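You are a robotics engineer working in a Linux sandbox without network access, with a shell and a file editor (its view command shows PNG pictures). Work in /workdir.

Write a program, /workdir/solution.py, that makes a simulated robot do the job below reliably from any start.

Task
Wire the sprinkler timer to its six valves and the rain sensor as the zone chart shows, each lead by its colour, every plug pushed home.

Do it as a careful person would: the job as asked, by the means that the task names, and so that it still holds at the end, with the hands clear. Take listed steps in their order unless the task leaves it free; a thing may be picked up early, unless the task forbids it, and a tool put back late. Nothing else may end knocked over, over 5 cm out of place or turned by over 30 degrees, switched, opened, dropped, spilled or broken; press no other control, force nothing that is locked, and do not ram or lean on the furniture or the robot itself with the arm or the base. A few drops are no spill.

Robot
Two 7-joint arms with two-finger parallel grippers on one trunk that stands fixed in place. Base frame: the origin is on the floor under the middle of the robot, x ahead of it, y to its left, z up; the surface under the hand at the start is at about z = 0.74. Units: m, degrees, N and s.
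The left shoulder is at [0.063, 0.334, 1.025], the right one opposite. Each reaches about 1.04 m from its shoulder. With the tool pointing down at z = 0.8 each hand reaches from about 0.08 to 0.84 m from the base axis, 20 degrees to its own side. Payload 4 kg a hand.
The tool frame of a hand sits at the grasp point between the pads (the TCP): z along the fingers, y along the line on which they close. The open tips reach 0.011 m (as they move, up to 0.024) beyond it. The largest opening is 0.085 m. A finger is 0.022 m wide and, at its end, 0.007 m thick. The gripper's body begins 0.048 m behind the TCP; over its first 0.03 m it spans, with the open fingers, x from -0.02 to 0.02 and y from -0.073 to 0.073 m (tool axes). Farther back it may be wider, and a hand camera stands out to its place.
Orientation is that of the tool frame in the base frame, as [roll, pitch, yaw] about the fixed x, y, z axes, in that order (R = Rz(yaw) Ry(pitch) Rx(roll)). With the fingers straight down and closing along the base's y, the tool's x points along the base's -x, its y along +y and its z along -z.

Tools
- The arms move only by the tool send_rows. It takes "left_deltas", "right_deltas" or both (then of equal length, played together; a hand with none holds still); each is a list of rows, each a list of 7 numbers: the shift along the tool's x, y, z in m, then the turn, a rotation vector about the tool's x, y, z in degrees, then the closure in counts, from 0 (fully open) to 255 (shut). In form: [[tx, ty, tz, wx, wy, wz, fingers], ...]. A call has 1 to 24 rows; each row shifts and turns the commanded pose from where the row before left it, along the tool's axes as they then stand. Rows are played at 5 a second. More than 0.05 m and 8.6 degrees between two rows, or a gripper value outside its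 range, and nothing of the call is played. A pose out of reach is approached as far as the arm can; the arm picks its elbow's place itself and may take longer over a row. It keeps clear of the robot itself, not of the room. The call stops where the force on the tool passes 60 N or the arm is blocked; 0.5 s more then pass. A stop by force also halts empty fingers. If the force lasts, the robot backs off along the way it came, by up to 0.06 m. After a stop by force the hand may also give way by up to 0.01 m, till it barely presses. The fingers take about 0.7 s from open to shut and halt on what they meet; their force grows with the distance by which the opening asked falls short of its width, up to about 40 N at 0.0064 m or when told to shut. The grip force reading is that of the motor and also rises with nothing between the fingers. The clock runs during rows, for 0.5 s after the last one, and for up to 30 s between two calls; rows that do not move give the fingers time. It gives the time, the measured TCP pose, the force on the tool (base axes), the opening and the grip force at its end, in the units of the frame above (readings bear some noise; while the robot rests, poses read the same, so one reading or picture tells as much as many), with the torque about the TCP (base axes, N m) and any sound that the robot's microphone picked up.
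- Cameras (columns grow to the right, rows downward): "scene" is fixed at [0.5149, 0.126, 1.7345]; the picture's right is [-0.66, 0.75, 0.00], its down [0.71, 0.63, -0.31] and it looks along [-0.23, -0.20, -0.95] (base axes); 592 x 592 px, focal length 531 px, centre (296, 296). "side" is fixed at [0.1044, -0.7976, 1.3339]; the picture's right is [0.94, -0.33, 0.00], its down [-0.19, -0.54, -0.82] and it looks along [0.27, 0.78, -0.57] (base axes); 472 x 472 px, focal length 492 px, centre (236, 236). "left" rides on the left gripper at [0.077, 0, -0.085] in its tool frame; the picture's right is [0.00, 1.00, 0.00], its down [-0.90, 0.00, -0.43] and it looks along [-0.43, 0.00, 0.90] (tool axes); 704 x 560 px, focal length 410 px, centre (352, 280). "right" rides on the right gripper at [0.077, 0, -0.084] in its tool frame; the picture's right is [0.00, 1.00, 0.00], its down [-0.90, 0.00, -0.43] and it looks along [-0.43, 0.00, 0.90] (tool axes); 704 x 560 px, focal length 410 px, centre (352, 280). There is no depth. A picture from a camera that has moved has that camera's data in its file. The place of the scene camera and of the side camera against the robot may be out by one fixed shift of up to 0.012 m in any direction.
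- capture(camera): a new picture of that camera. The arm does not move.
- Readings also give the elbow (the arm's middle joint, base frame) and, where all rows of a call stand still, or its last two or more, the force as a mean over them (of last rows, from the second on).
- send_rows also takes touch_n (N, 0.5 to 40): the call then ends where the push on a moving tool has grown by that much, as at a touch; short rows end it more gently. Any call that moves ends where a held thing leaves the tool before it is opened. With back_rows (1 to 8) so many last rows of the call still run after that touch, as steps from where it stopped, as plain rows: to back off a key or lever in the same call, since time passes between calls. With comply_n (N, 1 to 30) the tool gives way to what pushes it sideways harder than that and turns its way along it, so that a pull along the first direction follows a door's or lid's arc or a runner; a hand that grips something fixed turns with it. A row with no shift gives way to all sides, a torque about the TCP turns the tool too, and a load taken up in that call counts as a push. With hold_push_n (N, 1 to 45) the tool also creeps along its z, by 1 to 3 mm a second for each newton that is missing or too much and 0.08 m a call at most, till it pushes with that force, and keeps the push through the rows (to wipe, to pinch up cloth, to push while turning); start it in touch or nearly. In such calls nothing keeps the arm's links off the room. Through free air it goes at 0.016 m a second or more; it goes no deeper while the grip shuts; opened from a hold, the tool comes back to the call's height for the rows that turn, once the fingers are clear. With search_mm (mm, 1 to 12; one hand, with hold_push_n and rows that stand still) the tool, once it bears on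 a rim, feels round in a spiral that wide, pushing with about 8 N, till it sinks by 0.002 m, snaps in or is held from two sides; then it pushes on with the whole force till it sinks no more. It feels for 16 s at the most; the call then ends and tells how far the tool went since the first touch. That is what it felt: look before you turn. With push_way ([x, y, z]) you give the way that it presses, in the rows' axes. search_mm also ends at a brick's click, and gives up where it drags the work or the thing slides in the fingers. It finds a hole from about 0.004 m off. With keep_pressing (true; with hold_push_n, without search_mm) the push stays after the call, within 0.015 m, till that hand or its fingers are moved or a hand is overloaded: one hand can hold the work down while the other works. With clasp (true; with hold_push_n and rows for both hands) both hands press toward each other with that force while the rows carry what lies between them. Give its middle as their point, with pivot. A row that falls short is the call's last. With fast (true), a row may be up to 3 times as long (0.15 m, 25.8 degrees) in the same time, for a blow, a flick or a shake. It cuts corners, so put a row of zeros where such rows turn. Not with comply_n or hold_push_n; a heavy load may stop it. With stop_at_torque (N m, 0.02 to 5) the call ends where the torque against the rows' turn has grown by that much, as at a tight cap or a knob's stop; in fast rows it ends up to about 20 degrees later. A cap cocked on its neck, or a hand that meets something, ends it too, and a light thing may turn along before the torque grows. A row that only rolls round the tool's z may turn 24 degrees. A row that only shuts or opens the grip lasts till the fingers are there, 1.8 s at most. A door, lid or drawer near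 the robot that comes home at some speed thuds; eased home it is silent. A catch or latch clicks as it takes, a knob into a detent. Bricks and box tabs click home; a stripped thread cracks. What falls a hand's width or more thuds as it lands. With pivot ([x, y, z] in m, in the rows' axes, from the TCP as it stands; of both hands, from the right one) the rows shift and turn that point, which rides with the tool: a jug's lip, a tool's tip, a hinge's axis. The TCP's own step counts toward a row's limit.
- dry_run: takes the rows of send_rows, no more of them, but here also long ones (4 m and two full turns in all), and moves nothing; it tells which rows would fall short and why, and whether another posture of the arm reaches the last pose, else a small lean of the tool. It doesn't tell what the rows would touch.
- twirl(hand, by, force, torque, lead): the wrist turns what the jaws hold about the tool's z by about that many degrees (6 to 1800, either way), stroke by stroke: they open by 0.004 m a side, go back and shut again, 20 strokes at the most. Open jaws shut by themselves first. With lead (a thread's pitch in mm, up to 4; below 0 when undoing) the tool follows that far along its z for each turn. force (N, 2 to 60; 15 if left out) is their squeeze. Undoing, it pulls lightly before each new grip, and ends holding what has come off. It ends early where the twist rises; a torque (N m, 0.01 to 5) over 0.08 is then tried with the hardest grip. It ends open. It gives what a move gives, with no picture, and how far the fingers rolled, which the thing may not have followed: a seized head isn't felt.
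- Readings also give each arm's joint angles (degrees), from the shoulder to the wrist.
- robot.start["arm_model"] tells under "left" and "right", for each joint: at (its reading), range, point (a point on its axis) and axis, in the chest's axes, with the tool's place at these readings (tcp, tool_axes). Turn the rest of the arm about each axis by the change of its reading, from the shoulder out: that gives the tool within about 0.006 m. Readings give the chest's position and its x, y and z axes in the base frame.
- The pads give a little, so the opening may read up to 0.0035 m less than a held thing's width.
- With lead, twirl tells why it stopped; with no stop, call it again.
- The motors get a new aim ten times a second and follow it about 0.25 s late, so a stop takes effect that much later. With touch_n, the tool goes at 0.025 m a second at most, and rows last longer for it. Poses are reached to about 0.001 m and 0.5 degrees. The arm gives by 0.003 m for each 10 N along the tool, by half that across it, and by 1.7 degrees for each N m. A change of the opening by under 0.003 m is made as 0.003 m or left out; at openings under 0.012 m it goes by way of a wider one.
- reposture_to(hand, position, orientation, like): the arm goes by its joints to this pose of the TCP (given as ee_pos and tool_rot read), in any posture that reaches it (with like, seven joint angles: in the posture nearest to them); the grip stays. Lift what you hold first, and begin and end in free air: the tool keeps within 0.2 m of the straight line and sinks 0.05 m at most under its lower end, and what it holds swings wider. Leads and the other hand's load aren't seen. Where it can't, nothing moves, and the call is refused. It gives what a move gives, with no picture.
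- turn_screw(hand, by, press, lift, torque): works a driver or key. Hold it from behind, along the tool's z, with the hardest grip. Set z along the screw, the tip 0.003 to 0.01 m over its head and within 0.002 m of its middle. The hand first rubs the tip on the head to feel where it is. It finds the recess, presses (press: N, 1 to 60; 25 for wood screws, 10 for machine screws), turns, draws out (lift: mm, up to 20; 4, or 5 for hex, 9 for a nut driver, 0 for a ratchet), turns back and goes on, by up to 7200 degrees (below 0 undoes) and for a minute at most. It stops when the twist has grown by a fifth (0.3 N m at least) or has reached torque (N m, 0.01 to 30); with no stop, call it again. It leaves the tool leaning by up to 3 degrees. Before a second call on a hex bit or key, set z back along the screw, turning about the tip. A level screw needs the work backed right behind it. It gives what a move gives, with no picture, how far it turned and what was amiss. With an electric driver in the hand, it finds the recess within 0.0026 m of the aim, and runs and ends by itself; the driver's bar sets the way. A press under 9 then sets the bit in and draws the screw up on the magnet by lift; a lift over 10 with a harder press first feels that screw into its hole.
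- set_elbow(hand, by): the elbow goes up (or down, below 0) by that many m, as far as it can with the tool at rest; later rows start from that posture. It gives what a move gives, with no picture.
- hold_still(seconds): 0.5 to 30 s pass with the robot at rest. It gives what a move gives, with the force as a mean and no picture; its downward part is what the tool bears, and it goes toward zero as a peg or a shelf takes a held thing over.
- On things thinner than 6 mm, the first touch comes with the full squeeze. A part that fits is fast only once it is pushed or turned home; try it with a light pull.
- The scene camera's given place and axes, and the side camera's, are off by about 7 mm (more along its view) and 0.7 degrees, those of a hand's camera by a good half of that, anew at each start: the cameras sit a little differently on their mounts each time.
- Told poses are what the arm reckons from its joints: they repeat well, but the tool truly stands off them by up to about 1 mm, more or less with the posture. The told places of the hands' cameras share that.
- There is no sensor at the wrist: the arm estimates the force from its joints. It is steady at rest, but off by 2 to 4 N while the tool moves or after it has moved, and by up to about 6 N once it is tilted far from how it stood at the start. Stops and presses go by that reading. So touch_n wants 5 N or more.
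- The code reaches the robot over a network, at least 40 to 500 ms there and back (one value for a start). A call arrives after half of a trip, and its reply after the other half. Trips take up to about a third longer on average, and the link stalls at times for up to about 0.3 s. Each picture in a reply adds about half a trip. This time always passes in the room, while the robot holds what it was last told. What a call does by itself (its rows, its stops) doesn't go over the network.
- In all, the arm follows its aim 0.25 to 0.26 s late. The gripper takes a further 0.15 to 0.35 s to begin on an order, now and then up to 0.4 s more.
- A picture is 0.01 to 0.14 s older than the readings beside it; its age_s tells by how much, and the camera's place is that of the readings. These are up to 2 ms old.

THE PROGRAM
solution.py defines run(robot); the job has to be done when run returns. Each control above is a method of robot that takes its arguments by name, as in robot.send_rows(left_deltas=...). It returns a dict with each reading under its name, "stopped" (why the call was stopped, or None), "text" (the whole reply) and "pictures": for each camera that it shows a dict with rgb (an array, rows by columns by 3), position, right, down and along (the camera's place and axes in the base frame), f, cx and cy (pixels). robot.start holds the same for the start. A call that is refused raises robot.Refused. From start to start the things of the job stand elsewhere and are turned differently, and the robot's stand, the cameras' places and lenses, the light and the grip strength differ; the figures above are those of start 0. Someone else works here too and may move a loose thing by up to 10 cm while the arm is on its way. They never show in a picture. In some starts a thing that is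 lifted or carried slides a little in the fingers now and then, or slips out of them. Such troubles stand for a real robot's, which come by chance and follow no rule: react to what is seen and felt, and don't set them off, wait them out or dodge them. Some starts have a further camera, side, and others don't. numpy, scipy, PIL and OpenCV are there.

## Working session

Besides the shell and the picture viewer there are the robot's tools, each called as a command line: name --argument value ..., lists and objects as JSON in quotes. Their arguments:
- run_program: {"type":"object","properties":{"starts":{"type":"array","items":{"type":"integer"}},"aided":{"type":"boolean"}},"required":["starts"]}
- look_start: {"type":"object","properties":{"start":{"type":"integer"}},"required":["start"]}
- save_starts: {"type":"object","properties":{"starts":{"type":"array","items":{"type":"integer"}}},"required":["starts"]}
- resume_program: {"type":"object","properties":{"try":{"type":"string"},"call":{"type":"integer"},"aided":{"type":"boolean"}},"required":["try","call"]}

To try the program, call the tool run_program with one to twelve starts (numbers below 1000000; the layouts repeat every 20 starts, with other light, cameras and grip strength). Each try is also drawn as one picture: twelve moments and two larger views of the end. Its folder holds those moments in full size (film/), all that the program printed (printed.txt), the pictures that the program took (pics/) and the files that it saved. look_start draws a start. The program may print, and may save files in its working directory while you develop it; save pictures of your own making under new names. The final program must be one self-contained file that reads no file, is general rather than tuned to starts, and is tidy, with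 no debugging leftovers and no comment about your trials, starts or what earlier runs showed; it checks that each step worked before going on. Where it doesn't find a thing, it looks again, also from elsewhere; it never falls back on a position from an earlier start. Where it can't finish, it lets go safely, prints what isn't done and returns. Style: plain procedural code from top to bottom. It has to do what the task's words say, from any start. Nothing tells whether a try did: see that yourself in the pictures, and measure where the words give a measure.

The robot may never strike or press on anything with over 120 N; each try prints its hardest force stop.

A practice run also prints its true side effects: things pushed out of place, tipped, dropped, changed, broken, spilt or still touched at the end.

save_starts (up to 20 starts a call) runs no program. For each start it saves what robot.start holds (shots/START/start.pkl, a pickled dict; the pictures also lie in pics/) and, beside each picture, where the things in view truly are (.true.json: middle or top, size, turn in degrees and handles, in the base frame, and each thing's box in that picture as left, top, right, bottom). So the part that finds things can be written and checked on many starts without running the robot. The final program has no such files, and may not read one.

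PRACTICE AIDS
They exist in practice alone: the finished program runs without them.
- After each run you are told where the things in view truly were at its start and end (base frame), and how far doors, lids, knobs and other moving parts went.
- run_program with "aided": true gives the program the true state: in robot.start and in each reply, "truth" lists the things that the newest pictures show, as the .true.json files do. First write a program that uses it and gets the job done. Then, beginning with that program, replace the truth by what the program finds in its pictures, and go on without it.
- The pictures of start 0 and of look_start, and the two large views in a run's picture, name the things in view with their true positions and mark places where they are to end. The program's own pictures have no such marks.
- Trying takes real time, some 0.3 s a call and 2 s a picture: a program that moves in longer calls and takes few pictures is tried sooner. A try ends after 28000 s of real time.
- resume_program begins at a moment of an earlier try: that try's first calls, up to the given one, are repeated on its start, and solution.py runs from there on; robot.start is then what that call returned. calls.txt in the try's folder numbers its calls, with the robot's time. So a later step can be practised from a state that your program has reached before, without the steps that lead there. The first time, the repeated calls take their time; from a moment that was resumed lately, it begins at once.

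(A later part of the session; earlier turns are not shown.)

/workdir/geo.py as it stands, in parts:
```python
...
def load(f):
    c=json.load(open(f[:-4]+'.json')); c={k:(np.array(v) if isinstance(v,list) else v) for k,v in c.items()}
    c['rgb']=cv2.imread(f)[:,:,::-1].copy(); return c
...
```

View /workdir/tmp/m.png

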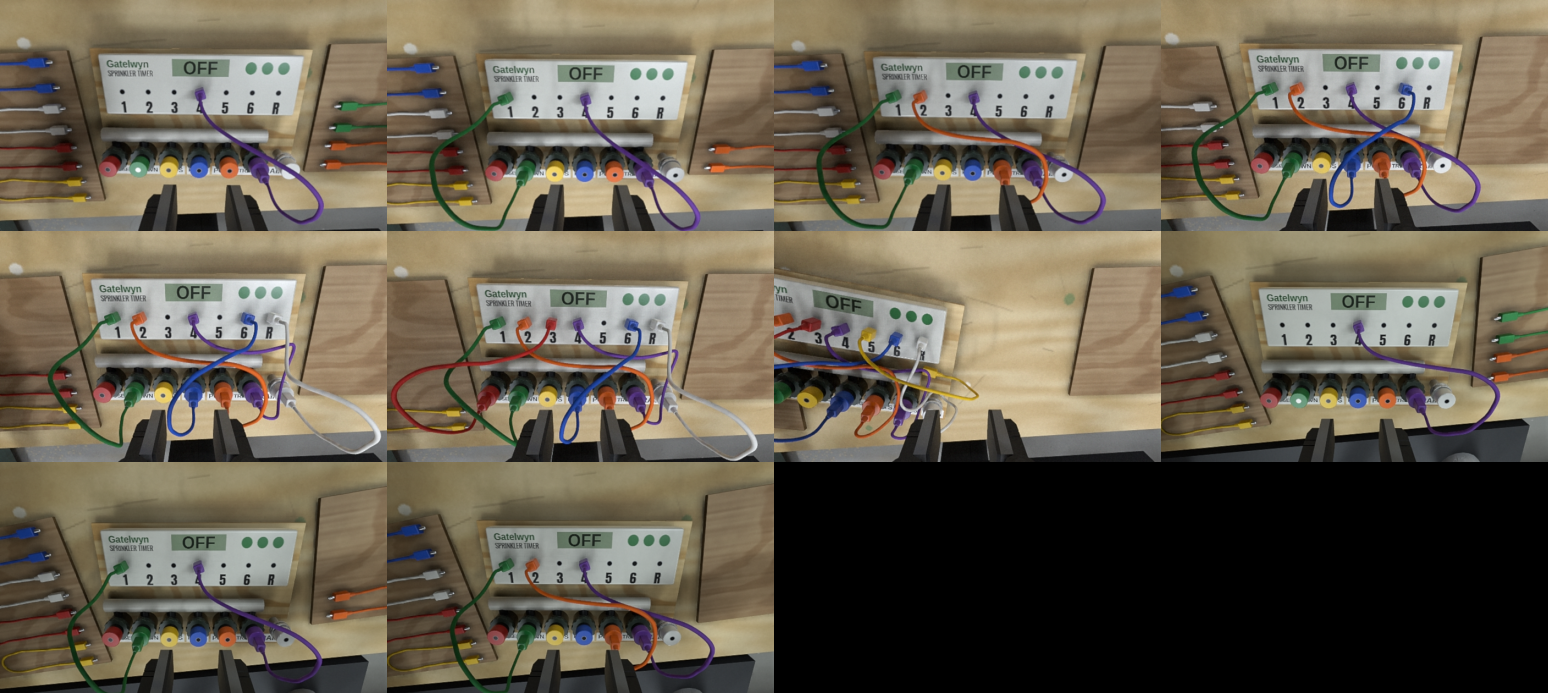

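View /workdir/tmp/a.png

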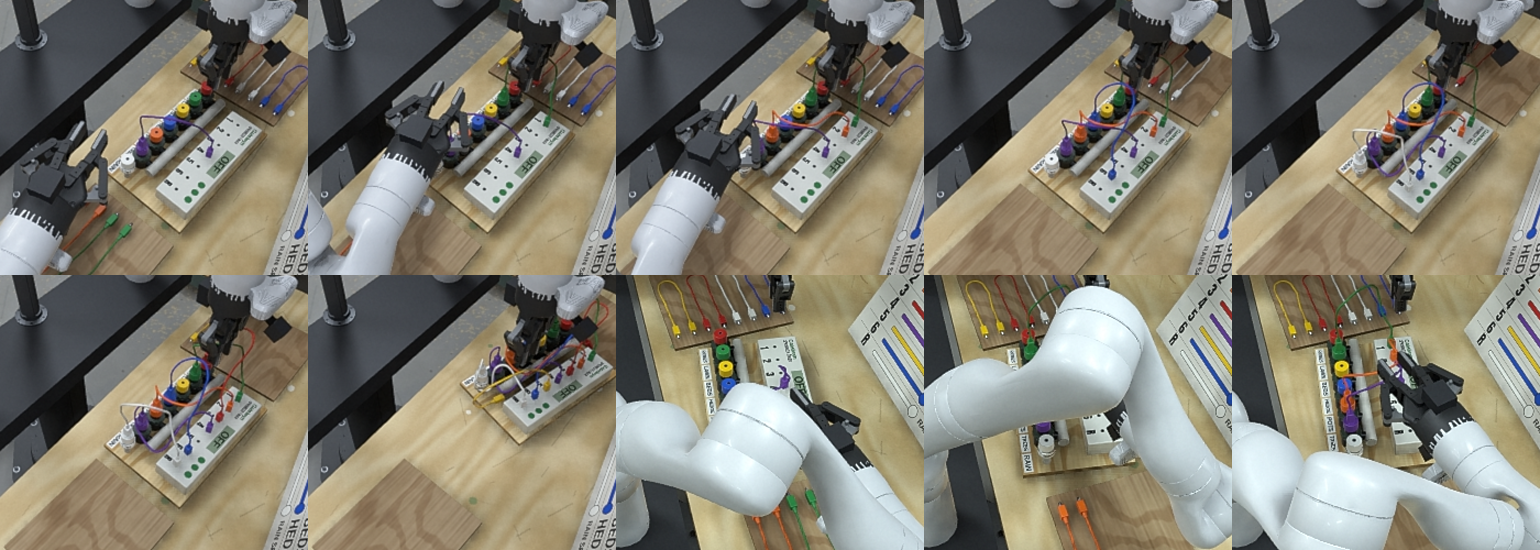

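```bash
cd /workdir; ls; ls src tmp runs; wc -l src/*; cat mk.sh; cat src/p0_head.py src/p1_arm.py src/p2_cam.py
```

```text
__pycache__
am0.py
e1.py
e2.py
e3.py
e4.py
e5.py
e6.py
geo.py
k1.py
k2.py
kin.py
kin2.py
lib0.py
mk.sh
mont.py
pics
runs
shots
solution.py
src
start0
tmp
runs:
002_start0
003_start0
004_start0
005_start0
006_start0
007_start0
008_start0
009_start0
009_start10
009_start17
009_start9
010_start0
010_start10
011_start0
011_start16
011_start9
012_start0
012_start11
012_start16
012_start9

src:
dbg.py
p0_head.py
p1_arm.py
p2_cam.py
p3_board.py
p4_colour.py
p5_plug.py
t_full.py
t_survey.py

tmp:
a.png
b.png
common.py
layouts.pkl
m.png
m_left_0.png
m_left_12.png
m_left_18.png
m_left_6.png
m_right_0.png
m_right_12.png
m_right_18.png
m_right_6.png
m_scene_0.png
m_scene_12.png
m_scene_18.png
m_scene_6.png
t1.py
t2.py
t3.py
t4.py
t5.py
t6.py
   24 src/dbg.py
   41 src/p0_head.py
  126 src/p1_arm.py
   40 src/p2_cam.py
   80 src/p3_board.py
   86 src/p4_colour.py
   82 src/p5_plug.py
  180 src/t_full.py
   13 src/t_survey.py
  672 total
#!/bin/bash
cd /workdir; cat src/p[0-9]*.py src/dbg.py "$@" > solution.py; python -m py_compile solution.py
"""Wire the sprinkler timer to its valves and the rain sensor, lead by lead."""
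import cv2
import numpy as np
from scipy.ndimage import map_coordinates
from scipy.optimize import least_squares
from scipy.spatial.transform import Rotation

X, Y, Z = np.eye(3)
HANDS = ("left", "right")
SIDE = {"left": 1, "right": -1}
OTHER = {"left": "right", "right": "left"}

WIDE, HALF_OPEN, NARROW, SHUT = 60, 120, 175, 255
WRIST = 0.31
CAMERA_PLACE, CAMERA_TILT = np.array([0.077, 0, -0.085]), 25.5

TABLE_Z = 0.74
PORT_PITCH, VALVE_PITCH, ROW_GAP = 0.036, 0.045, 0.108
PORT_HEIGHT, VALVE_HEIGHT = 0.050, 0.078

state = {}


def unit(v):
    return np.asarray(v, float) / np.linalg.norm(v)


def frame(z, x):
    """The rotation whose z axis is z and whose x axis lies nearest to x."""
    z = unit(z)
    x = unit(x - np.dot(x, z) * z)
    return np.column_stack([x, np.cross(z, x), z])


def turn(axis, degrees):
    return Rotation.from_rotvec(unit(axis) * np.radians(degrees)).as_matrix()


def heading(degrees):
    return turn(Z, degrees) @ X


# ---------------------------------------------------------------- arms

def arm_chain(hand, angles):
    """Tool place, tool axes, joint points and joint axes of an arm at these joint angles."""
    model = state["start"]["arm_model"][hand]
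    chest = np.array(state["start"]["chest position"])
    rotation, shift, points, axes = np.eye(3), np.zeros(3), [], []
    for point, axis, change in zip(model["point"], model["axis"], angles - model["at"]):
        points.append(rotation @ (chest + point) + shift)
        axes.append(rotation @ unit(axis))
        step = turn(axes[-1], change)
        rotation, shift = step @ rotation, step @ (shift - points[-1]) + points[-1]
    tool_axes = frame(model["tool_axes"][2], np.array(model["tool_axes"][0]))
    return rotation @ (chest + model["tcp"]) + shift, rotation @ tool_axes, np.array(points), np.array(axes)


def posture(hand, place, axes, swivel=0):
    """Joint angles with the elbow up for a tool pose, or None where it is out of comfortable reach."""
    model = state["start"]["arm_model"][hand]
    wrist = place - WRIST * axes[:, 2]
    outward = wrist - model["point"][1] - state["start"]["chest position"]
    if not 0.255 < np.linalg.norm(outward) < 0.72:
        return None
    angles = np.array([-SIDE[hand] * np.degrees(np.arctan2(outward[1], outward[0])), 30, swivel, 95, 0, 50, 0.0])
    for _ in range(80):
        now_place, now_axes, points, joint_axes = arm_chain(hand, angles)
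        now_wrist = now_place - WRIST * now_axes[:, 2]
        error = np.append(wrist - now_wrist, 0.3 * Rotation.from_matrix(axes @ now_axes.T).as_rotvec())
        if np.linalg.norm(error) < 1e-3:
            break
        jacobian = np.vstack([np.cross(joint_axes, now_wrist - points).T, 0.3 * joint_axes.T])
        jacobian[:, 2] = 0
        step = np.degrees(jacobian.T @ np.linalg.solve(jacobian @ jacobian.T + 1e-5 * np.eye(6), error))
        angles += step * min(1, 20 / np.abs(step).max())
    else:
        return None
    if abs(wrap(angles[4])) > 120:
        angles[4:] = angles[4] + 180, -angles[5], angles[6] + 180
    angles = wrap(angles)
    low, high = np.array(model["range"]).T
    return angles if np.all((angles > low + 2) & (angles < high - 2)) else None


def wrap(degrees):
    return (degrees + 180) % 360 - 180


def note(reply):
    state["reading"] = reply
    return reply


def pose(hand):
    reading = state["reading"]
    axes = Rotation.from_euler("xyz", reading[hand + "_tool_rot"], degrees=True).as_matrix()
    return np.array(reading[hand + "_ee_pos"], float), axes


def swing(robot, hand, place, axes):
    """Go to a pose by the joints, which also sets the elbow and the wrist right."""
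    for swivel in (0, -25, 25, -50, 50):
        angles = posture(hand, place, axes, swivel)
        if angles is None:
            continue
        try:
            note(robot.reposture_to(hand=hand, position=place.tolist(), like=angles.tolist(),
                                    orientation=Rotation.from_matrix(axes).as_euler("xyz", degrees=True).tolist()))
        except robot.Refused:
            continue
        return np.linalg.norm(pose(hand)[0] - place) < 0.01
    return False


def look(robot, hand):
    return as_view(robot.capture(camera=hand)["pictures"][hand], hand)


def viewpoint(target, distance, azimuth, tilt):
    """The tool pose whose camera looks at a target from this distance, azimuth and tilt off the vertical."""
    back = turn(heading(azimuth + 90), tilt) @ Z
    axes = frame(-back, heading(azimuth)) @ turn(Y, CAMERA_TILT)
    return target + distance * back - axes @ CAMERA_PLACE, axes


def look_at(robot, hand, target, distance, azimuth, tilt):
    """A picture of the target, with the hand leaning as far as the arm's reach asks; None if there is no way."""
    place, axes = viewpoint(target, distance, azimuth, tilt)
    shoulder = state["start"]["arm_model"][hand]["point"][1]
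    for lean in (0, 8, -8, 16, -16, 24, -24, 32, -32):
        leaning = turn(np.cross(Z, shoulder - target), lean)
        if swing(robot, hand, target + leaning @ (place - target), leaning @ axes):
            note(robot.hold_still(seconds=0.5))
            return look(robot, hand)
    return None


def move(robot, goals, speed=0.2, **options):
    """Take the hands in straight lines to their goals, {hand: (place, axes)}, starting and ending gently."""
    paths = {}
    for hand, (place, axes) in goals.items():
        now_place, now_axes = pose(hand)
        paths[hand] = now_axes, place - now_place, Rotation.from_matrix(now_axes.T @ axes).as_rotvec()
    steps = max(max(np.linalg.norm(shift) / (0.2 * speed), np.degrees(np.linalg.norm(twist)) / 8)
                for _, shift, twist in paths.values())
    pace = np.convolve(np.ones(int(steps) + 1), np.ones(min(4, int(steps) + 1)))
    done = np.append(0, np.cumsum(pace)) / pace.sum()
    rows = {hand: [[*map(float, shift * share @ axes @ Rotation.from_rotvec(twist * before).as_matrix()),
                    *map(float, np.degrees(twist * share)), state["fingers"][hand]]
                   for before, share in zip(done, np.diff(done))]
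            for hand, (axes, shift, twist) in paths.items()}
    for first in range(0, len(done) - 1, 24):
        reply = note(robot.send_rows(**{hand + "_deltas": rows[hand][first:first + 24] for hand in rows}, **options))
        if reply["stopped"]:
            return False
    return all(np.linalg.norm(pose(hand)[0] - goals[hand][0]) < 0.03 for hand in goals)


def set_fingers(robot, hand, closure):
    state["fingers"][hand] = closure
    note(robot.send_rows(**{hand + "_deltas": [[0, 0, 0, 0, 0, 0, closure]]}))


def has_plug(hand):
    return state["fingers"][hand] == SHUT and 0.011 < state["reading"][hand + "_width"] < 0.015


# ---------------------------------------------------------------- pictures

def as_view(picture, hand):
    axes = np.column_stack([picture["right"], picture["down"], picture["along"]])
    rgb = np.asarray(picture["rgb"], np.float32)
    return {"hand": hand, "rgb": rgb, "light": rgb.max(axis=2),
            "place": np.array(picture["position"], float), "axes": Rotation.from_matrix(axes).as_matrix(),
            "f": picture["f"], "centre": np.array([picture["cx"] - 0.5, picture["cy"] - 0.5])}


def camera_pose(view, mount=None):
    """Place and axes of a view's camera, corrected for the error of its mount."""
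    mount = state["mount"][view["hand"]] if mount is None else mount
    return view["place"] + view["axes"] @ mount[:3], view["axes"] @ Rotation.from_rotvec(mount[3:]).as_matrix()


def project(view, points, mount=None):
    place, axes = camera_pose(view, mount)
    local = (np.asarray(points) - place) @ axes
    return view["centre"] + view["f"] * local[..., :2] / np.maximum(local[..., 2:], 1e-3)


def sight(view, pixel):
    """The camera's place and the direction in which it sees a pixel."""
    place, axes = camera_pose(view)
    return place, unit(axes @ np.append((np.asarray(pixel) - view["centre"]) / view["f"], 1))


def level_grid(middle, half, step):
    """Points of a level square round a middle; the first index runs along x, the second along y."""
    ticks = np.arange(-round(half / step), round(half / step) + 1) * step
    return middle + ticks[:, None, None] * X + ticks[None, :, None] * Y


def sample(view, image, points):
    """An image of this view, read at the places where the points appear."""
    pixels = project(view, points).astype(np.float32)
    return cv2.remap(image, pixels[..., 0], pixels[..., 1], cv2.INTER_LINEAR)
```

```bash
cd /workdir; cat src/p3_board.py src/p4_colour.py src/p5_plug.py
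```

```text
# ---------------------------------------------------------------- the board

def socket_points(board):
    """The seven timer ports, then the seven valve sockets, each row from left to right."""
    x, y, z, yaw = board
    ahead, left = heading(yaw), heading(yaw + 90)
    steps = np.arange(3, -4, -1)[:, None]
    ports = ahead * ROW_GAP / 2 + steps * PORT_PITCH * left + PORT_HEIGHT * Z
    valves = -ahead * ROW_GAP / 2 + steps * VALVE_PITCH * left + VALVE_HEIGHT * Z
    return np.vstack([ports, valves]) + [x, y, z]


def hole_score(view, grid):
    """How much darker each grid point is than the darkest part of a small ring round it."""
    step = grid[1, 0, 0] - grid[0, 0, 0]
    light = cv2.GaussianBlur(sample(view, view["light"], grid), (0, 0), 0.0008 / step)
    reach = round(0.0055 / step)
    ring = np.zeros((2 * reach + 1,) * 2, np.uint8)
    cv2.circle(ring, (reach, reach), reach, 1)
    around = cv2.erode(light, ring)
    return np.maximum(around - light, 0) / (around + 30)


def find_board(view):
    """The board's rough place [x, y, z, yaw] from the pattern of its holes, or None."""
    place, ray = sight(view, view["centre"])
    middle = place + ray * (TABLE_Z - place[2]) / ray[2]
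    maps = []
    for height in (PORT_HEIGHT, VALVE_HEIGHT):
        grid = level_grid(middle + height * Z, 0.36, 0.001)
        score = np.minimum(hole_score(view, grid) / 0.3, 1)
        maps.append(cv2.GaussianBlur(cv2.dilate(score, np.ones((9, 9))), (0, 0), 2)[::2, ::2])
    best, board = 6.0, None
    for yaw in np.arange(-45, 46):
        shifts = np.round(socket_points([0, 0, 0, yaw])[:, :2] / 0.002).astype(int)
        total = sum(np.roll(maps[i // 7], -shift, axis=(0, 1)) for i, shift in enumerate(shifts))
        i, j = np.unravel_index(total.argmax(), total.shape)
        if total[i, j] > best:
            best, board = total[i, j], np.array([*grid[2 * i, 2 * j, :2], TABLE_Z, yaw])
    return board


def find_hole(view, guess, radius):
    """The pixel at which a socket's hole is seen near the guessed place, or None."""
    grid = level_grid(guess, radius + 0.007, 0.0005)
    score = hole_score(view, grid)
    score[np.linalg.norm(grid - guess, axis=2) > radius] = 0
    if score.max() < 0.15:
        return None
    peak = grid[np.unravel_index(score.argmax(), score.shape)]
    weight = np.maximum(score - score.max() / 2, 0) * (np.linalg.norm(grid - peak, axis=2) < 0.004)
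    return project(view, (grid * weight[..., None]).sum(axis=(0, 1)) / weight.sum())


def fit_board(views, board):
    """Fit the board, both camera mounts and the small offset between the arms to the holes seen in the views."""
    def unpack(values):
        mounts = {"left": values[:6], "right": values[6:12]}
        return mounts, {hand: board + np.append(values[12:15] + SIDE[hand] * values[16:], 100 * values[15])
                        for hand in HANDS}

    def misfit(values):
        mounts, boards = unpack(values)
        points = {hand: socket_points(boards[hand]) for hand in HANDS}
        errors = [project(view, points[view["hand"]][i], mounts[view["hand"]]) - pixel for view, i, pixel in seen]
        return np.concatenate(errors + [values[:12] / 0.008, values[16:] / 0.0005])

    values = np.zeros(19)
    for radius in (0.013, 0.006, 0.003):
        boards = unpack(values)[1]
        seen = [(view, i, find_hole(view, point, radius))
                for view in views for i, point in enumerate(socket_points(boards[view["hand"]]))]
        seen = [entry for entry in seen if entry[2] is not None]
        if min(sum(view["hand"] == hand for view, _, _ in seen) for hand in HANDS) < 20:
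            return False
        values = least_squares(misfit, values, loss="soft_l1", f_scale=0.7, x_scale=0.001).x
        state["mount"], state["board"] = unpack(values)
    return np.median(np.abs(misfit(values))) < 1


# ---------------------------------------------------------------- colours and the chart

def chroma(rgb, hand):
    """White-balanced colours as complex numbers: the angle is the hue, the length the saturation."""
    hue, saturation, _ = cv2.split(cv2.cvtColor(np.float32(rgb / state["white"][hand]), cv2.COLOR_RGB2HSV))
    return saturation * np.exp(1j * np.radians(hue))


def read_caps(views):
    """Balance each camera on the timer's white top, then take the colours of the seven valve caps."""
    ring = np.array([heading(angle) for angle in range(0, 360, 15)])
    tops, caps = {hand: [] for hand in HANDS}, []
    for view in views:
        points = socket_points(state["board"][view["hand"]])[:, None]
        tops[view["hand"]].extend(sample(view, view["rgb"], points[:7] + 0.006 * ring).reshape(-1, 3))
        caps.append(np.median(sample(view, view["rgb"], points[7:] + 0.009 * ring), axis=1))
    state["white"] = {}
    for hand in HANDS:
        top = np.array([rgb for rgb in tops[hand] if rgb.min() > 40])
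        top = top[top.max(axis=1) <= max(248, np.percentile(top.max(axis=1), 10))]
        state["white"][hand] = 255 * np.median(top / top.max(axis=1, keepdims=True), axis=0)
    colours = np.concatenate([chroma(cap[None], view["hand"]) for cap, view in zip(caps, views)])
    least_glare = np.take_along_axis(colours, np.argsort(np.abs(colours), axis=0)[len(views) // 2:], axis=0)
    colours = np.median(least_glare.real, axis=0) + 1j * np.median(least_glare.imag, axis=0)
    state["colours"] = np.where(np.abs(colours) < 0.2, 0, colours)


def is_white(valve):
    return state["colours"][valve] == 0


def likeness(view, valve):
    """For each pixel, from 0 to 1: is its colour nearer to this valve's cap than to other caps and the background?"""
    def distance(samples):
        return np.abs(palette[:, None] - np.ravel(samples)).min(axis=1)

    colours = chroma(cv2.GaussianBlur(view["rgb"], (0, 0), 0.7), view["hand"])
    index = np.int32(np.round(50 + 50 * colours.real) * 101 + np.round(50 + 50 * colours.imag))
    palette = (np.arange(-50, 51)[:, None] + 1j * np.arange(-50, 51)).ravel() / 50
    shades = np.outer(state["colours"], np.linspace(0.65, 1.15, 9))
    own = distance(shades[valve])
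    lit = np.clip((view["light"] - 25) / 15, 0, 1)
    common = palette[(np.bincount(index[lit > 0], minlength=len(palette)) > 0.002 * index.size)
                     & (own > (0.2 if is_white(valve) else 0.06))]
    rivals = distance(np.concatenate([np.delete(shades, valve, axis=0).ravel(), common]))
    if is_white(valve):
        lit = np.clip((view["light"] / np.percentile(view["light"], 75) - 0.6) / 0.2, 0, 1)
    return np.float32(np.clip(0.5 + (rivals - own) / 0.1, 0, 1)[index] * lit)


def find_bar(view, valve):
    """Middle and direction, in pixels, of the chart's bar in this valve's colour, or None."""
    mask = cv2.morphologyEx(np.uint8(likeness(view, valve) > 0.4), cv2.MORPH_OPEN, np.ones((4, 4)))
    board = state["board"][view["hand"]]
    bars = []
    for outline in cv2.findContours(mask, cv2.RETR_EXTERNAL, cv2.CHAIN_APPROX_NONE)[0]:
        middle, size, angle = cv2.minAreaRect(outline)
        place, ray = sight(view, middle)
        behind = (place + ray * (TABLE_Z - place[2]) / min(ray[2], -0.01) - board[:3]) @ heading(board[3])
        if max(size) > max(40, 3.5 * min(size)) and behind > ROW_GAP:
            bars.append((cv2.contourArea(outline), middle, angle + 90 * (size[1] > size[0])))
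    return max(bars)[1:] if bars else None


def read_chart(view):
    """For the ports from left to right, the valve whose colour the chart shows in that row; None if unclear."""
    whites = [valve for valve in range(7) if is_white(valve)]
    bars = {valve: find_bar(view, valve) for valve in range(7) if valve not in whites}
    if len(whites) > 1 or None in bars.values():
        return None
    angles = np.array([angle for _, angle in bars.values()])
    slant = np.angle(np.exp(2j * np.radians(angles)).sum()) / 2
    down = np.array([-np.sin(slant), np.cos(slant)])
    down *= -np.sign(down @ (Z @ view["axes"])[:2])
    order = sorted(bars, key=lambda valve: down @ bars[valve][0])
    gaps = np.diff([down @ bars[valve][0] for valve in order])
    gaps = gaps / np.median(gaps)
    wide = np.flatnonzero(gaps > 1.5)
    if np.abs(wrap(2 * (angles - np.degrees(slant)))).max() > 20 or np.abs(gaps - gaps.round().clip(1, 2)).max() > 0.3:
        return None
    if len(wide) > len(whites):
        return None
    white_row = wide[0] + 1 if len(wide) else len(order)
    return order[:white_row] + whites + order[white_row:]


# ---------------------------------------------------------------- finding plugs

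def plug_pattern():
    """Points of a plug's outline as (along the pin, across, weight): inside counts for, outside against."""
    inside = [(a, b) for a in (-10, -6, -2, 2, 6, 10) for b in (-4.5, 0, 4.5)]
    inside += [(a, 0) for a in (-15, -19, -23, -27, -31)]
    outside = [(a, b) for a in (-9, -3, 3, 9) for b in (-11, 11)]
    outside += [(a, b) for a in (-26, -21, -17, 17, 21) for b in (-6.5, 6.5)] + [(28, -2), (28, 2)]
    return np.array([(a / 1000, b / 1000, 1 / len(inside)) for a, b in inside]
                    + [(a / 1000, b / 1000, -1 / len(outside)) for a, b in outside])


def match_at(view, points):
    return map_coordinates(view["match"], np.moveaxis(project(view, points), -1, 0)[::-1], order=1)


def plug_score(view, centres, pin):
    """For each centre, up to 1, how well a plug there with its pin along this direction fits the view."""
    along, across, weight = plug_pattern().T
    sideways = np.cross(pin, centres - view["place"])
    sideways /= np.linalg.norm(sideways, axis=1, keepdims=True)
    points = centres[:, None] + along[:, None] * pin + across[:, None] * sideways[:, None]
    return match_at(view, points) @ weight


def mark_colour(view, valve, distance):
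    """Store with the view how well each pixel matches a lead's colour, blurred by 1 mm at this distance."""
    view["match"] = cv2.GaussianBlur(likeness(view, valve), (0, 0), 0.001 * view["f"] / distance)
    return view


def box_grid(middle, half, step):
    ticks = [np.arange(-round(reach / step), round(reach / step) + 1) * step for reach in half]
    return middle + np.stack(np.meshgrid(*ticks, indexing="ij"), axis=-1).reshape(-1, 3)


def best_plug(views, centres, pins):
    """Score, centre and pin direction of the candidate that fits all the views best."""
    for view in views:
        centres = centres[match_at(view, centres) > 0.5]
    if not len(centres):
        return 0, None, None
    scores = np.array([np.mean([plug_score(view, centres, pin) for view in views], axis=0) for pin in pins])
    i, j = np.unravel_index(scores.argmax(), scores.shape)
    return scores[i, j], centres[j], pins[i]


def cable_score(view, centre, pin):
    """Up to 1, how well a thin line of the lead's colour runs on from the back of a lying plug."""
    best = 0
    for bend in range(-12, 13):
        ways = np.array([turn(Z, bend * step) @ -pin for step in range(12)])
        line = centre - 0.022 * pin - 0.003 * Z + np.cumsum(0.004 * ways, axis=0)
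        beside = 0.006 * np.cross(Z, ways)
        flanks = np.maximum(match_at(view, line + beside), match_at(view, line - beside))
        best = max(best, np.mean(match_at(view, line) - flanks))
    return best


def lying_plugs(view, middle, half):
    """The plugs that lie within a square in this view, best first, as (score, centre, pin direction)."""
    centres = box_grid(middle, (half, half, 0), 0.002)
    for step in (X, -X, Y, -Y):
        centres = centres[match_at(view, centres + 0.003 * step) > 0.5]
    if not len(centres):
        return []
    pins = np.array([heading(angle) for angle in range(0, 360, 10)])
    scores = np.array([plug_score(view, centres, pin) for pin in pins])
    found = []
    while scores.max() > 0.55 and len(found) < 12:
        i, j = np.unravel_index(scores.argmax(), scores.shape)
        near = np.linalg.norm(centres - centres[j], axis=1) < 0.014
        options = []
        for pin in (pins[i], -pins[i]):
            score, centre, pin = best_plug([view], box_grid(centres[j], (0.004, 0.004, 0), 0.001),
                                           [turn(Z, angle) @ pin for angle in range(-12, 13, 3)])
            options.append(((2 * score + cable_score(view, centre, pin)) / 3, centre, pin))
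        found.append(max(options, key=lambda option: option[0]))
        scores[:, near] = 0
    return sorted([plug for plug in found if plug[0] > 0.6], key=lambda plug: -plug[0])[:2]
```

```bash
cd /workdir; cat src/t_full.py src/dbg.py; cat tmp/common.py; cat mont.py
```

```text
def front_grip(centre, pin, approach, depth=0.0185):
    return centre + 0.014 * pin - depth * approach, frame(approach, pin)


def rear_grip(centre, pin, ahead):
    return centre - 0.021 * pin, frame(pin, ahead)


def shifted(tool_pose, shift):
    return tool_pose[0] + shift, tool_pose[1]


def arm_line(hand, place, axes):
    angles = posture(hand, place, axes)
    if angles is None or angles[3] > 135:
        return None
    corners = [*arm_chain(hand, angles)[2][[0, 1, 3, 5]], place - 0.2 * axes[:, 2]]
    return np.concatenate([np.linspace(a, b, 8) for a, b in zip(corners, corners[1:])])


def clearance(poses):
    lines = [arm_line(hand, *poses[hand]) for hand in HANDS]
    if any(line is None for line in lines):
        return 0
    return np.linalg.norm(lines[0][:, None] - lines[1], axis=2).min()


def plan_meeting(A, wish):
    s = SIDE[A]; B = OTHER[A]
    for share in np.linspace(0, 1, 11):
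        for psi in range(-10, 51, 5):
            f, n = heading(s * psi), heading(s * (psi - 90))
            a = np.sin(np.radians(55)) * f - np.cos(np.radians(55)) * Z
            H = (1 - share) * (wish + 0.06 * f) + share * np.array([0.48, 0.22 * s, 0]); H[2] = 0.895
            c = H - 0.06 * f
            high = rear_grip(H + 0.28 * Z, a, f)
            room = min(clearance({A: front_grip(H, a, n), B: rear_grip(H, a, f)}),
                       clearance({A: front_grip(c + 0.1 * Z, -Z, n, 0), B: high}),
                       clearance({A: front_grip(c + 0.09 * Z, -Z, n, 0.11), B: high}))
            if room > 0.21:
                print('MEET', share, psi, H, room)
                return H, a, n, f
    print('NO MEETING')


def park(robot, hand):
    place, axes = pose(hand)
    if place[2] < 1.03:
        move(robot, {hand: (np.array([place[0], place[1], 1.05]), axes)})
    return swing(robot, hand, np.array([0.42, 0.36 * SIDE[hand], 1.08]), frame(-Z, X))


def survey(robot):
    park(robot,'right')
    v=look_at(robot,'left',np.array([0.43,-0.04,0.80]),0.42,180,25)
    b=find_board(v); print('BOARD',b)
    c=np.array([b[0],b[1],0.80])
    chart=look_at(robot,'left',c+0.26*X+0.05*Z,0.42,180,50)
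    vs=[v]+[look_at(robot,'left',c,0.31,az,25) for az in (-90,0,90)]
    park(robot,'left')
    vs+=[look_at(robot,'right',c,0.31,az,25) for az in (-90,0,90)]
    print(fit_board(vs+[chart],b),state['board'],state['mount'])
    read_caps(vs)
    state['chart']=read_chart(chart); print(state['chart'])


def handover(robot,A,B,c,a,f):
    g=shifted(rear_grip(c,a,f),(state['board'][B]-state['board'][A])[:3])
    state['fingers'][B]=HALF_OPEN-20
    move(robot,{B:shifted(g,-0.06*a)})
    look(robot,B)
    move(robot,{B:g},0.06)
    set_fingers(robot,B,SHUT); print('   forceA',state['reading'][A+'_contact_force'], 'rel',(pose(A)[0]-pose(B)[0])@pose(B)[1]*1000)
    set_fingers(robot,A,NARROW)
    move(robot,{A:shifted(pose(A),-0.09*pose(A)[1][:,2])},0.12)
    look(robot,A)
    look(robot,B)
    return has_plug(B)


def insert(robot,B,socket,ahead):
    g=rear_grip(socket+0.012*Z,-Z,ahead)
    still={B+'_deltas':[[0,0,0,0,0,0,SHUT]]*3}
    look(robot,B)
    for k in range(3):
        move(robot,{B:shifted(g,0.024*Z)},0.08)
        if k:
            for d in (X,Y*0.7,-X,-Y*0.7,X,0*X): move(robot,{B:shifted(g,0.017*Z+0.02*d)},0.08)
        move(robot,{B:shifted(g,0.018*Z)},0.04)
        r=note(robot.send_rows(**still,hold_push_n=40,search_mm=5))
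        print('SEAT',k,(pose(B)[0]-g[0])*1000,'snap' in r['text'])
        if 'snap' not in r['text']:
            look(robot,B)
            r=note(robot.send_rows(**{B+'_deltas':[[0,0,0,0,0,0,SHUT]]*8},hold_push_n=45))
            print('PUSH',k,(pose(B)[0]-g[0])*1000,'snap' in r['text'])
        look(robot,B)
        if 'snap' in r['text']: break
        move(robot,{B:shifted(pose(B),0.04*Z)},0.06)
    set_fingers(robot,B,NARROW)
    move(robot,{B:shifted(pose(B),0.04*Z)},0.06)
    return 'snap' in r['text']


def wire(robot,A,valve):
    B=OTHER[A]; s=SIDE[A]
    state['colour']=['red','green','yellow','blue','orange','purple','white'][valve]
    print('==== LEAD',state['colour'])
    P=socket_points(state['board'][B]); port=P[state['chart'].index(valve)]; sock=P[7+valve]
    b=state['board'][A]
    if pose(B)[0][1]*-s<0.3: park(robot,B)
    swing(robot,A,np.array([b[0],b[1]+0.20*s,1.0]),frame(-Z,-s*Y))
    set_fingers(robot,A,NARROW)
    v=mark_colour(look(robot,A),valve,0.35)
    plugs=lying_plugs(v,np.array([b[0],b[1]+0.33*s,b[2]+0.0155]),0.22); print('PLUGS',plugs)
    plugs.sort(key=lambda p:p[1][0])
    _,c,a=plugs[0]; other=plugs[-1][1]
    H,ah,n,f=plan_meeting(A,other)
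    move(robot,{A:shifted(front_grip(c,a,-Z),0.09*Z)})
    swing(robot,B,*shifted(rear_grip(H,ah,f),-0.24*s*Y+0.14*Z))
    v2=mark_colour(look(robot,A),valve,0.2)
    sc,c2,a2=lying_plugs(v2,c,0.012)[0]; print('NEAR',sc,c2,a2,(c2-c)*1000)
    g=front_grip(c2,a2,-Z)
    move(robot,{A:shifted(g,0.018*Z)})
    move(robot,{A:g},0.03,touch_n=14)
    print('TOUCH',(pose(A)[0]-g[0])*1000)
    set_fingers(robot,A,SHUT)
    move(robot,{A:shifted(pose(A),0.125*Z-0.02*a2)},0.12)
    look(robot,A)
    if not has_plug(A): return False
    move(robot,{A:front_grip(H,ah,n)},0.12)
    if not handover(robot,A,B,H,ah,f): return False
    guess=H-0.06*f
    state['fingers'][A]=0
    g=rear_grip(H,ah,f)
    move(robot,{B:shifted(g,0.125*Z),A:front_grip(guess+0.09*Z,-Z,n,0.11)},0.06)
    look(robot,A)
    move(robot,{B:shifted(g,0.168*Z)},0.005)
    move(robot,{B:shifted(g,0.28*Z)},0.05)
    for k in range(3): v1=mark_colour(look(robot,A),valve,0.2)
    print('GUESS',guess)
    pins=[unit(i*f-Z) for i in (-0.15,-0.07,0,0.07,0.15)]
    cand=guess+box_grid(np.zeros(3),(0.05,0,0.025),0.001)@frame(Z,f).T
    sc,c,a=best_plug([v1],cand,pins)
    print('DANGLE',sc,c,a,None if c is None else ((c-guess)@f,(c-guess)@n,(c-guess)[2]))
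    if sc<0.6: c=guess
    c=(c+guess)/2*[1,1,0]+c*Z
    move(robot,{A:front_grip(c,-Z,n,0.06)},0.1)
    look(robot,A)
    move(robot,{A:front_grip(c,-Z,n,0.005)},0.08)
    set_fingers(robot,A,SHUT)
    look(robot,A)
    if not has_plug(A): return False
    move(robot,{A:shifted(pose(A),0.10*Z)},0.1)
    f2,n2=heading(-15*s),heading(-105*s)
    H2=port-0.11*f2; H2[2]=1.0
    move(robot,{B:rear_grip(port+0.24*Z,turn(np.cross(f2,Z),10)@-Z,f2),A:front_grip(H2-0.02*f2,-Z,n2,0.005)},0.1)
    look(robot,A)
    move(robot,{B:rear_grip(port+0.12*Z,-Z,f2),A:front_grip(H2,-Z,n2,0.005)},0.1)
    if not insert(robot,B,port,f2): return False
    move(robot,{B:rear_grip(port+0.27*Z-0.02*f2,-Z,f2)},0.15)
    if not handover(robot,A,B,H2,-Z,f2): return False
    move(robot,{A:shifted(pose(A),0.14*s*Y+0.08*Z)})
    ahead=heading(state['board'][B][3])
    move(robot,{B:rear_grip(sock+0.11*Z,-Z,ahead)},0.08)
    ok=insert(robot,B,sock,ahead)
    move(robot,{B:shifted(pose(B),0.12*Z)},0.15)
    move(robot,{B:(np.array([port[0]-0.02,state['board'][B][1],1.03]),pose(B)[1])})
    look(robot,B)
    if 'side' in state['start']['pictures']: robot.capture(camera='side')
    return ok


def run(robot):
    robot=Spy(robot)
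    state.update(start=robot.start, reading=robot.start, mount={h:np.zeros(6) for h in HANDS},fingers={h:0 for h in HANDS})
    survey(robot)
    park(robot,'right')
    for A,valve in (('right',5),('right',1),('right',4),('left',3),('left',6),('left',0),('left',2)):
        if not wire(robot,A,valve): print('FAILED'); break
    print((' '*100+'\n')*40)

np.set_printoptions(precision=4, suppress=True, linewidth=200)
class Spy:
    def __init__(self, robot):
        self.robot, self.start, self.Refused, self.n = robot, robot.start, robot.Refused, 0
    def __getattr__(self, name):
        def call(**kw):
            try:
                r = getattr(self.robot, name)(**kw)
            except self.Refused as e:
                print('   REFUSED', name, str(e)[:200], {k: np.round(v, 2) if k != 'hand' else v for k, v in kw.items() if 'deltas' not in k}); raise
            self.n += 1
            if name == 'capture':
                print(f'  #{self.n} capture', kw['camera'])
                if 'truth' in r and state.get('colour'):
                    print('        T', [(t['centre'], t.get('tilt')) for t in r['truth'] if t['name'] == state['colour'] + ' plug'])
                return r
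            hs = [kw['hand']] if 'hand' in kw else [h for h in HANDS if h + '_deltas' in kw]
            ex = [l[:140] for l in r['text'].split('\n') if not l.startswith(('left_', 'right_', 'chest', 'time_s')) and 'joints allow' not in l]
            for h in hs:
                print(f'  #{self.n} {r["time_s"]} {name[:4]} {h[0]}', r[h + '_ee_pos'], [round(v) for v in r[h + '_tool_rot']], 'F', r[h + '_contact_force'], 'w', r[h + '_width'], 'q', [round(v) for v in r[h + '_joint angles']], ex or '')
            return r
        return call

import pickle,time,glob,json,sys,os
for f in sorted(glob.glob('/workdir/src/p[0-9]*.py'))+['/workdir/src/dbg.py']: exec(open(f).read())
def loadv(f):
    c=json.load(open(f[:-4]+'.json')); c['rgb']=cv2.imread(f)[:,:,::-1].copy()
    v=as_view(c,os.path.basename(f)[4:-4]); v['file']=f; return v
def pics(run): return [f for f in sorted(glob.glob(f'/workdir/runs/{run}/pics/*.png')) if '/000_' not in f]
def bgr(v): return v['rgb'][:,:,::-1].astype(np.uint8).copy()
def reset(k=0):
    state['mount']={h:np.zeros(6) for h in HANDS+('scene','side')}
    state['start']=pickle.load(open(f'/workdir/shots/{k%20}/start.pkl','rb'))
def tile(ims,cols,sc=1.0,out='/workdir/tmp/m.png'):
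    ims=[cv2.resize(i,None,fx=sc,fy=sc,interpolation=cv2.INTER_AREA if sc<1 else cv2.INTER_CUBIC) for i in ims]
    ims=[np.dstack([i]*3) if i.ndim==2 else i for i in ims]
    H=max(i.shape[0] for i in ims);W=max(i.shape[1] for i in ims)
    M=np.zeros(((len(ims)+cols-1)//cols*H,cols*W,3),np.uint8)
    for k,i in enumerate(ims): M[k//cols*H:k//cols*H+i.shape[0],k%cols*W:k%cols*W+i.shape[1]]=i
    cv2.imwrite(out,M)
import sys, numpy as np, cv2
out=sys.argv[1]; cols=int(sys.argv[2]); sc=float(sys.argv[3]); fs=sys.argv[4:]
ims=[]
for f in fs:
    im=cv2.imread(f); im=cv2.resize(im,None,fx=sc,fy=sc,interpolation=cv2.INTER_AREA if sc<1 else cv2.INTER_CUBIC)
    cv2.putText(im,f.split('/')[-1][:-4],(5,15),0,0.5,(0,0,255),1); ims.append(im)
H=max(i.shape[0] for i in ims);W=max(i.shape[1] for i in ims)
rows=(len(ims)+cols-1)//cols
M=np.zeros((rows*H,cols*W,3),np.uint8)
for k,i in enumerate(ims): M[k//cols*H:k//cols*H+i.shape[0],k%cols*W:k%cols*W+i.shape[1]]=i
cv2.imwrite(out,M)
```

View /workdir/start0/pics/000_scene.png

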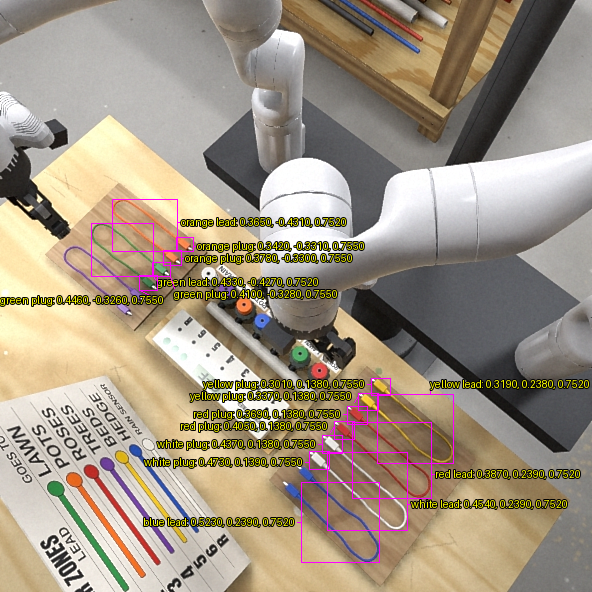

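```bash
cd /workdir; ls runs/012_start11 runs/012_start11/film; ls runs/012_start11/pics | wc -l; cat start0/pics/000_scene.true.json 2>/dev/null | head -50; cat shots/0/pics/000_scene.true.json | python -c "
import json,sys
for t in json.load(sys.stdin): print(t)" | cut -c1-260
```

```text
runs/012_start11:
calls.txt
film
film.png
pics
printed.txt
solution.py

runs/012_start11/film:
00_0s.png
01_45s.png
02_89s.png
03_132s.png
04_190s.png
05_281s.png
06_346s.png
07_494s.png
08_681s.png
09_845s.png
10_987s.png
11_1123s.png
346
time_s
things
```

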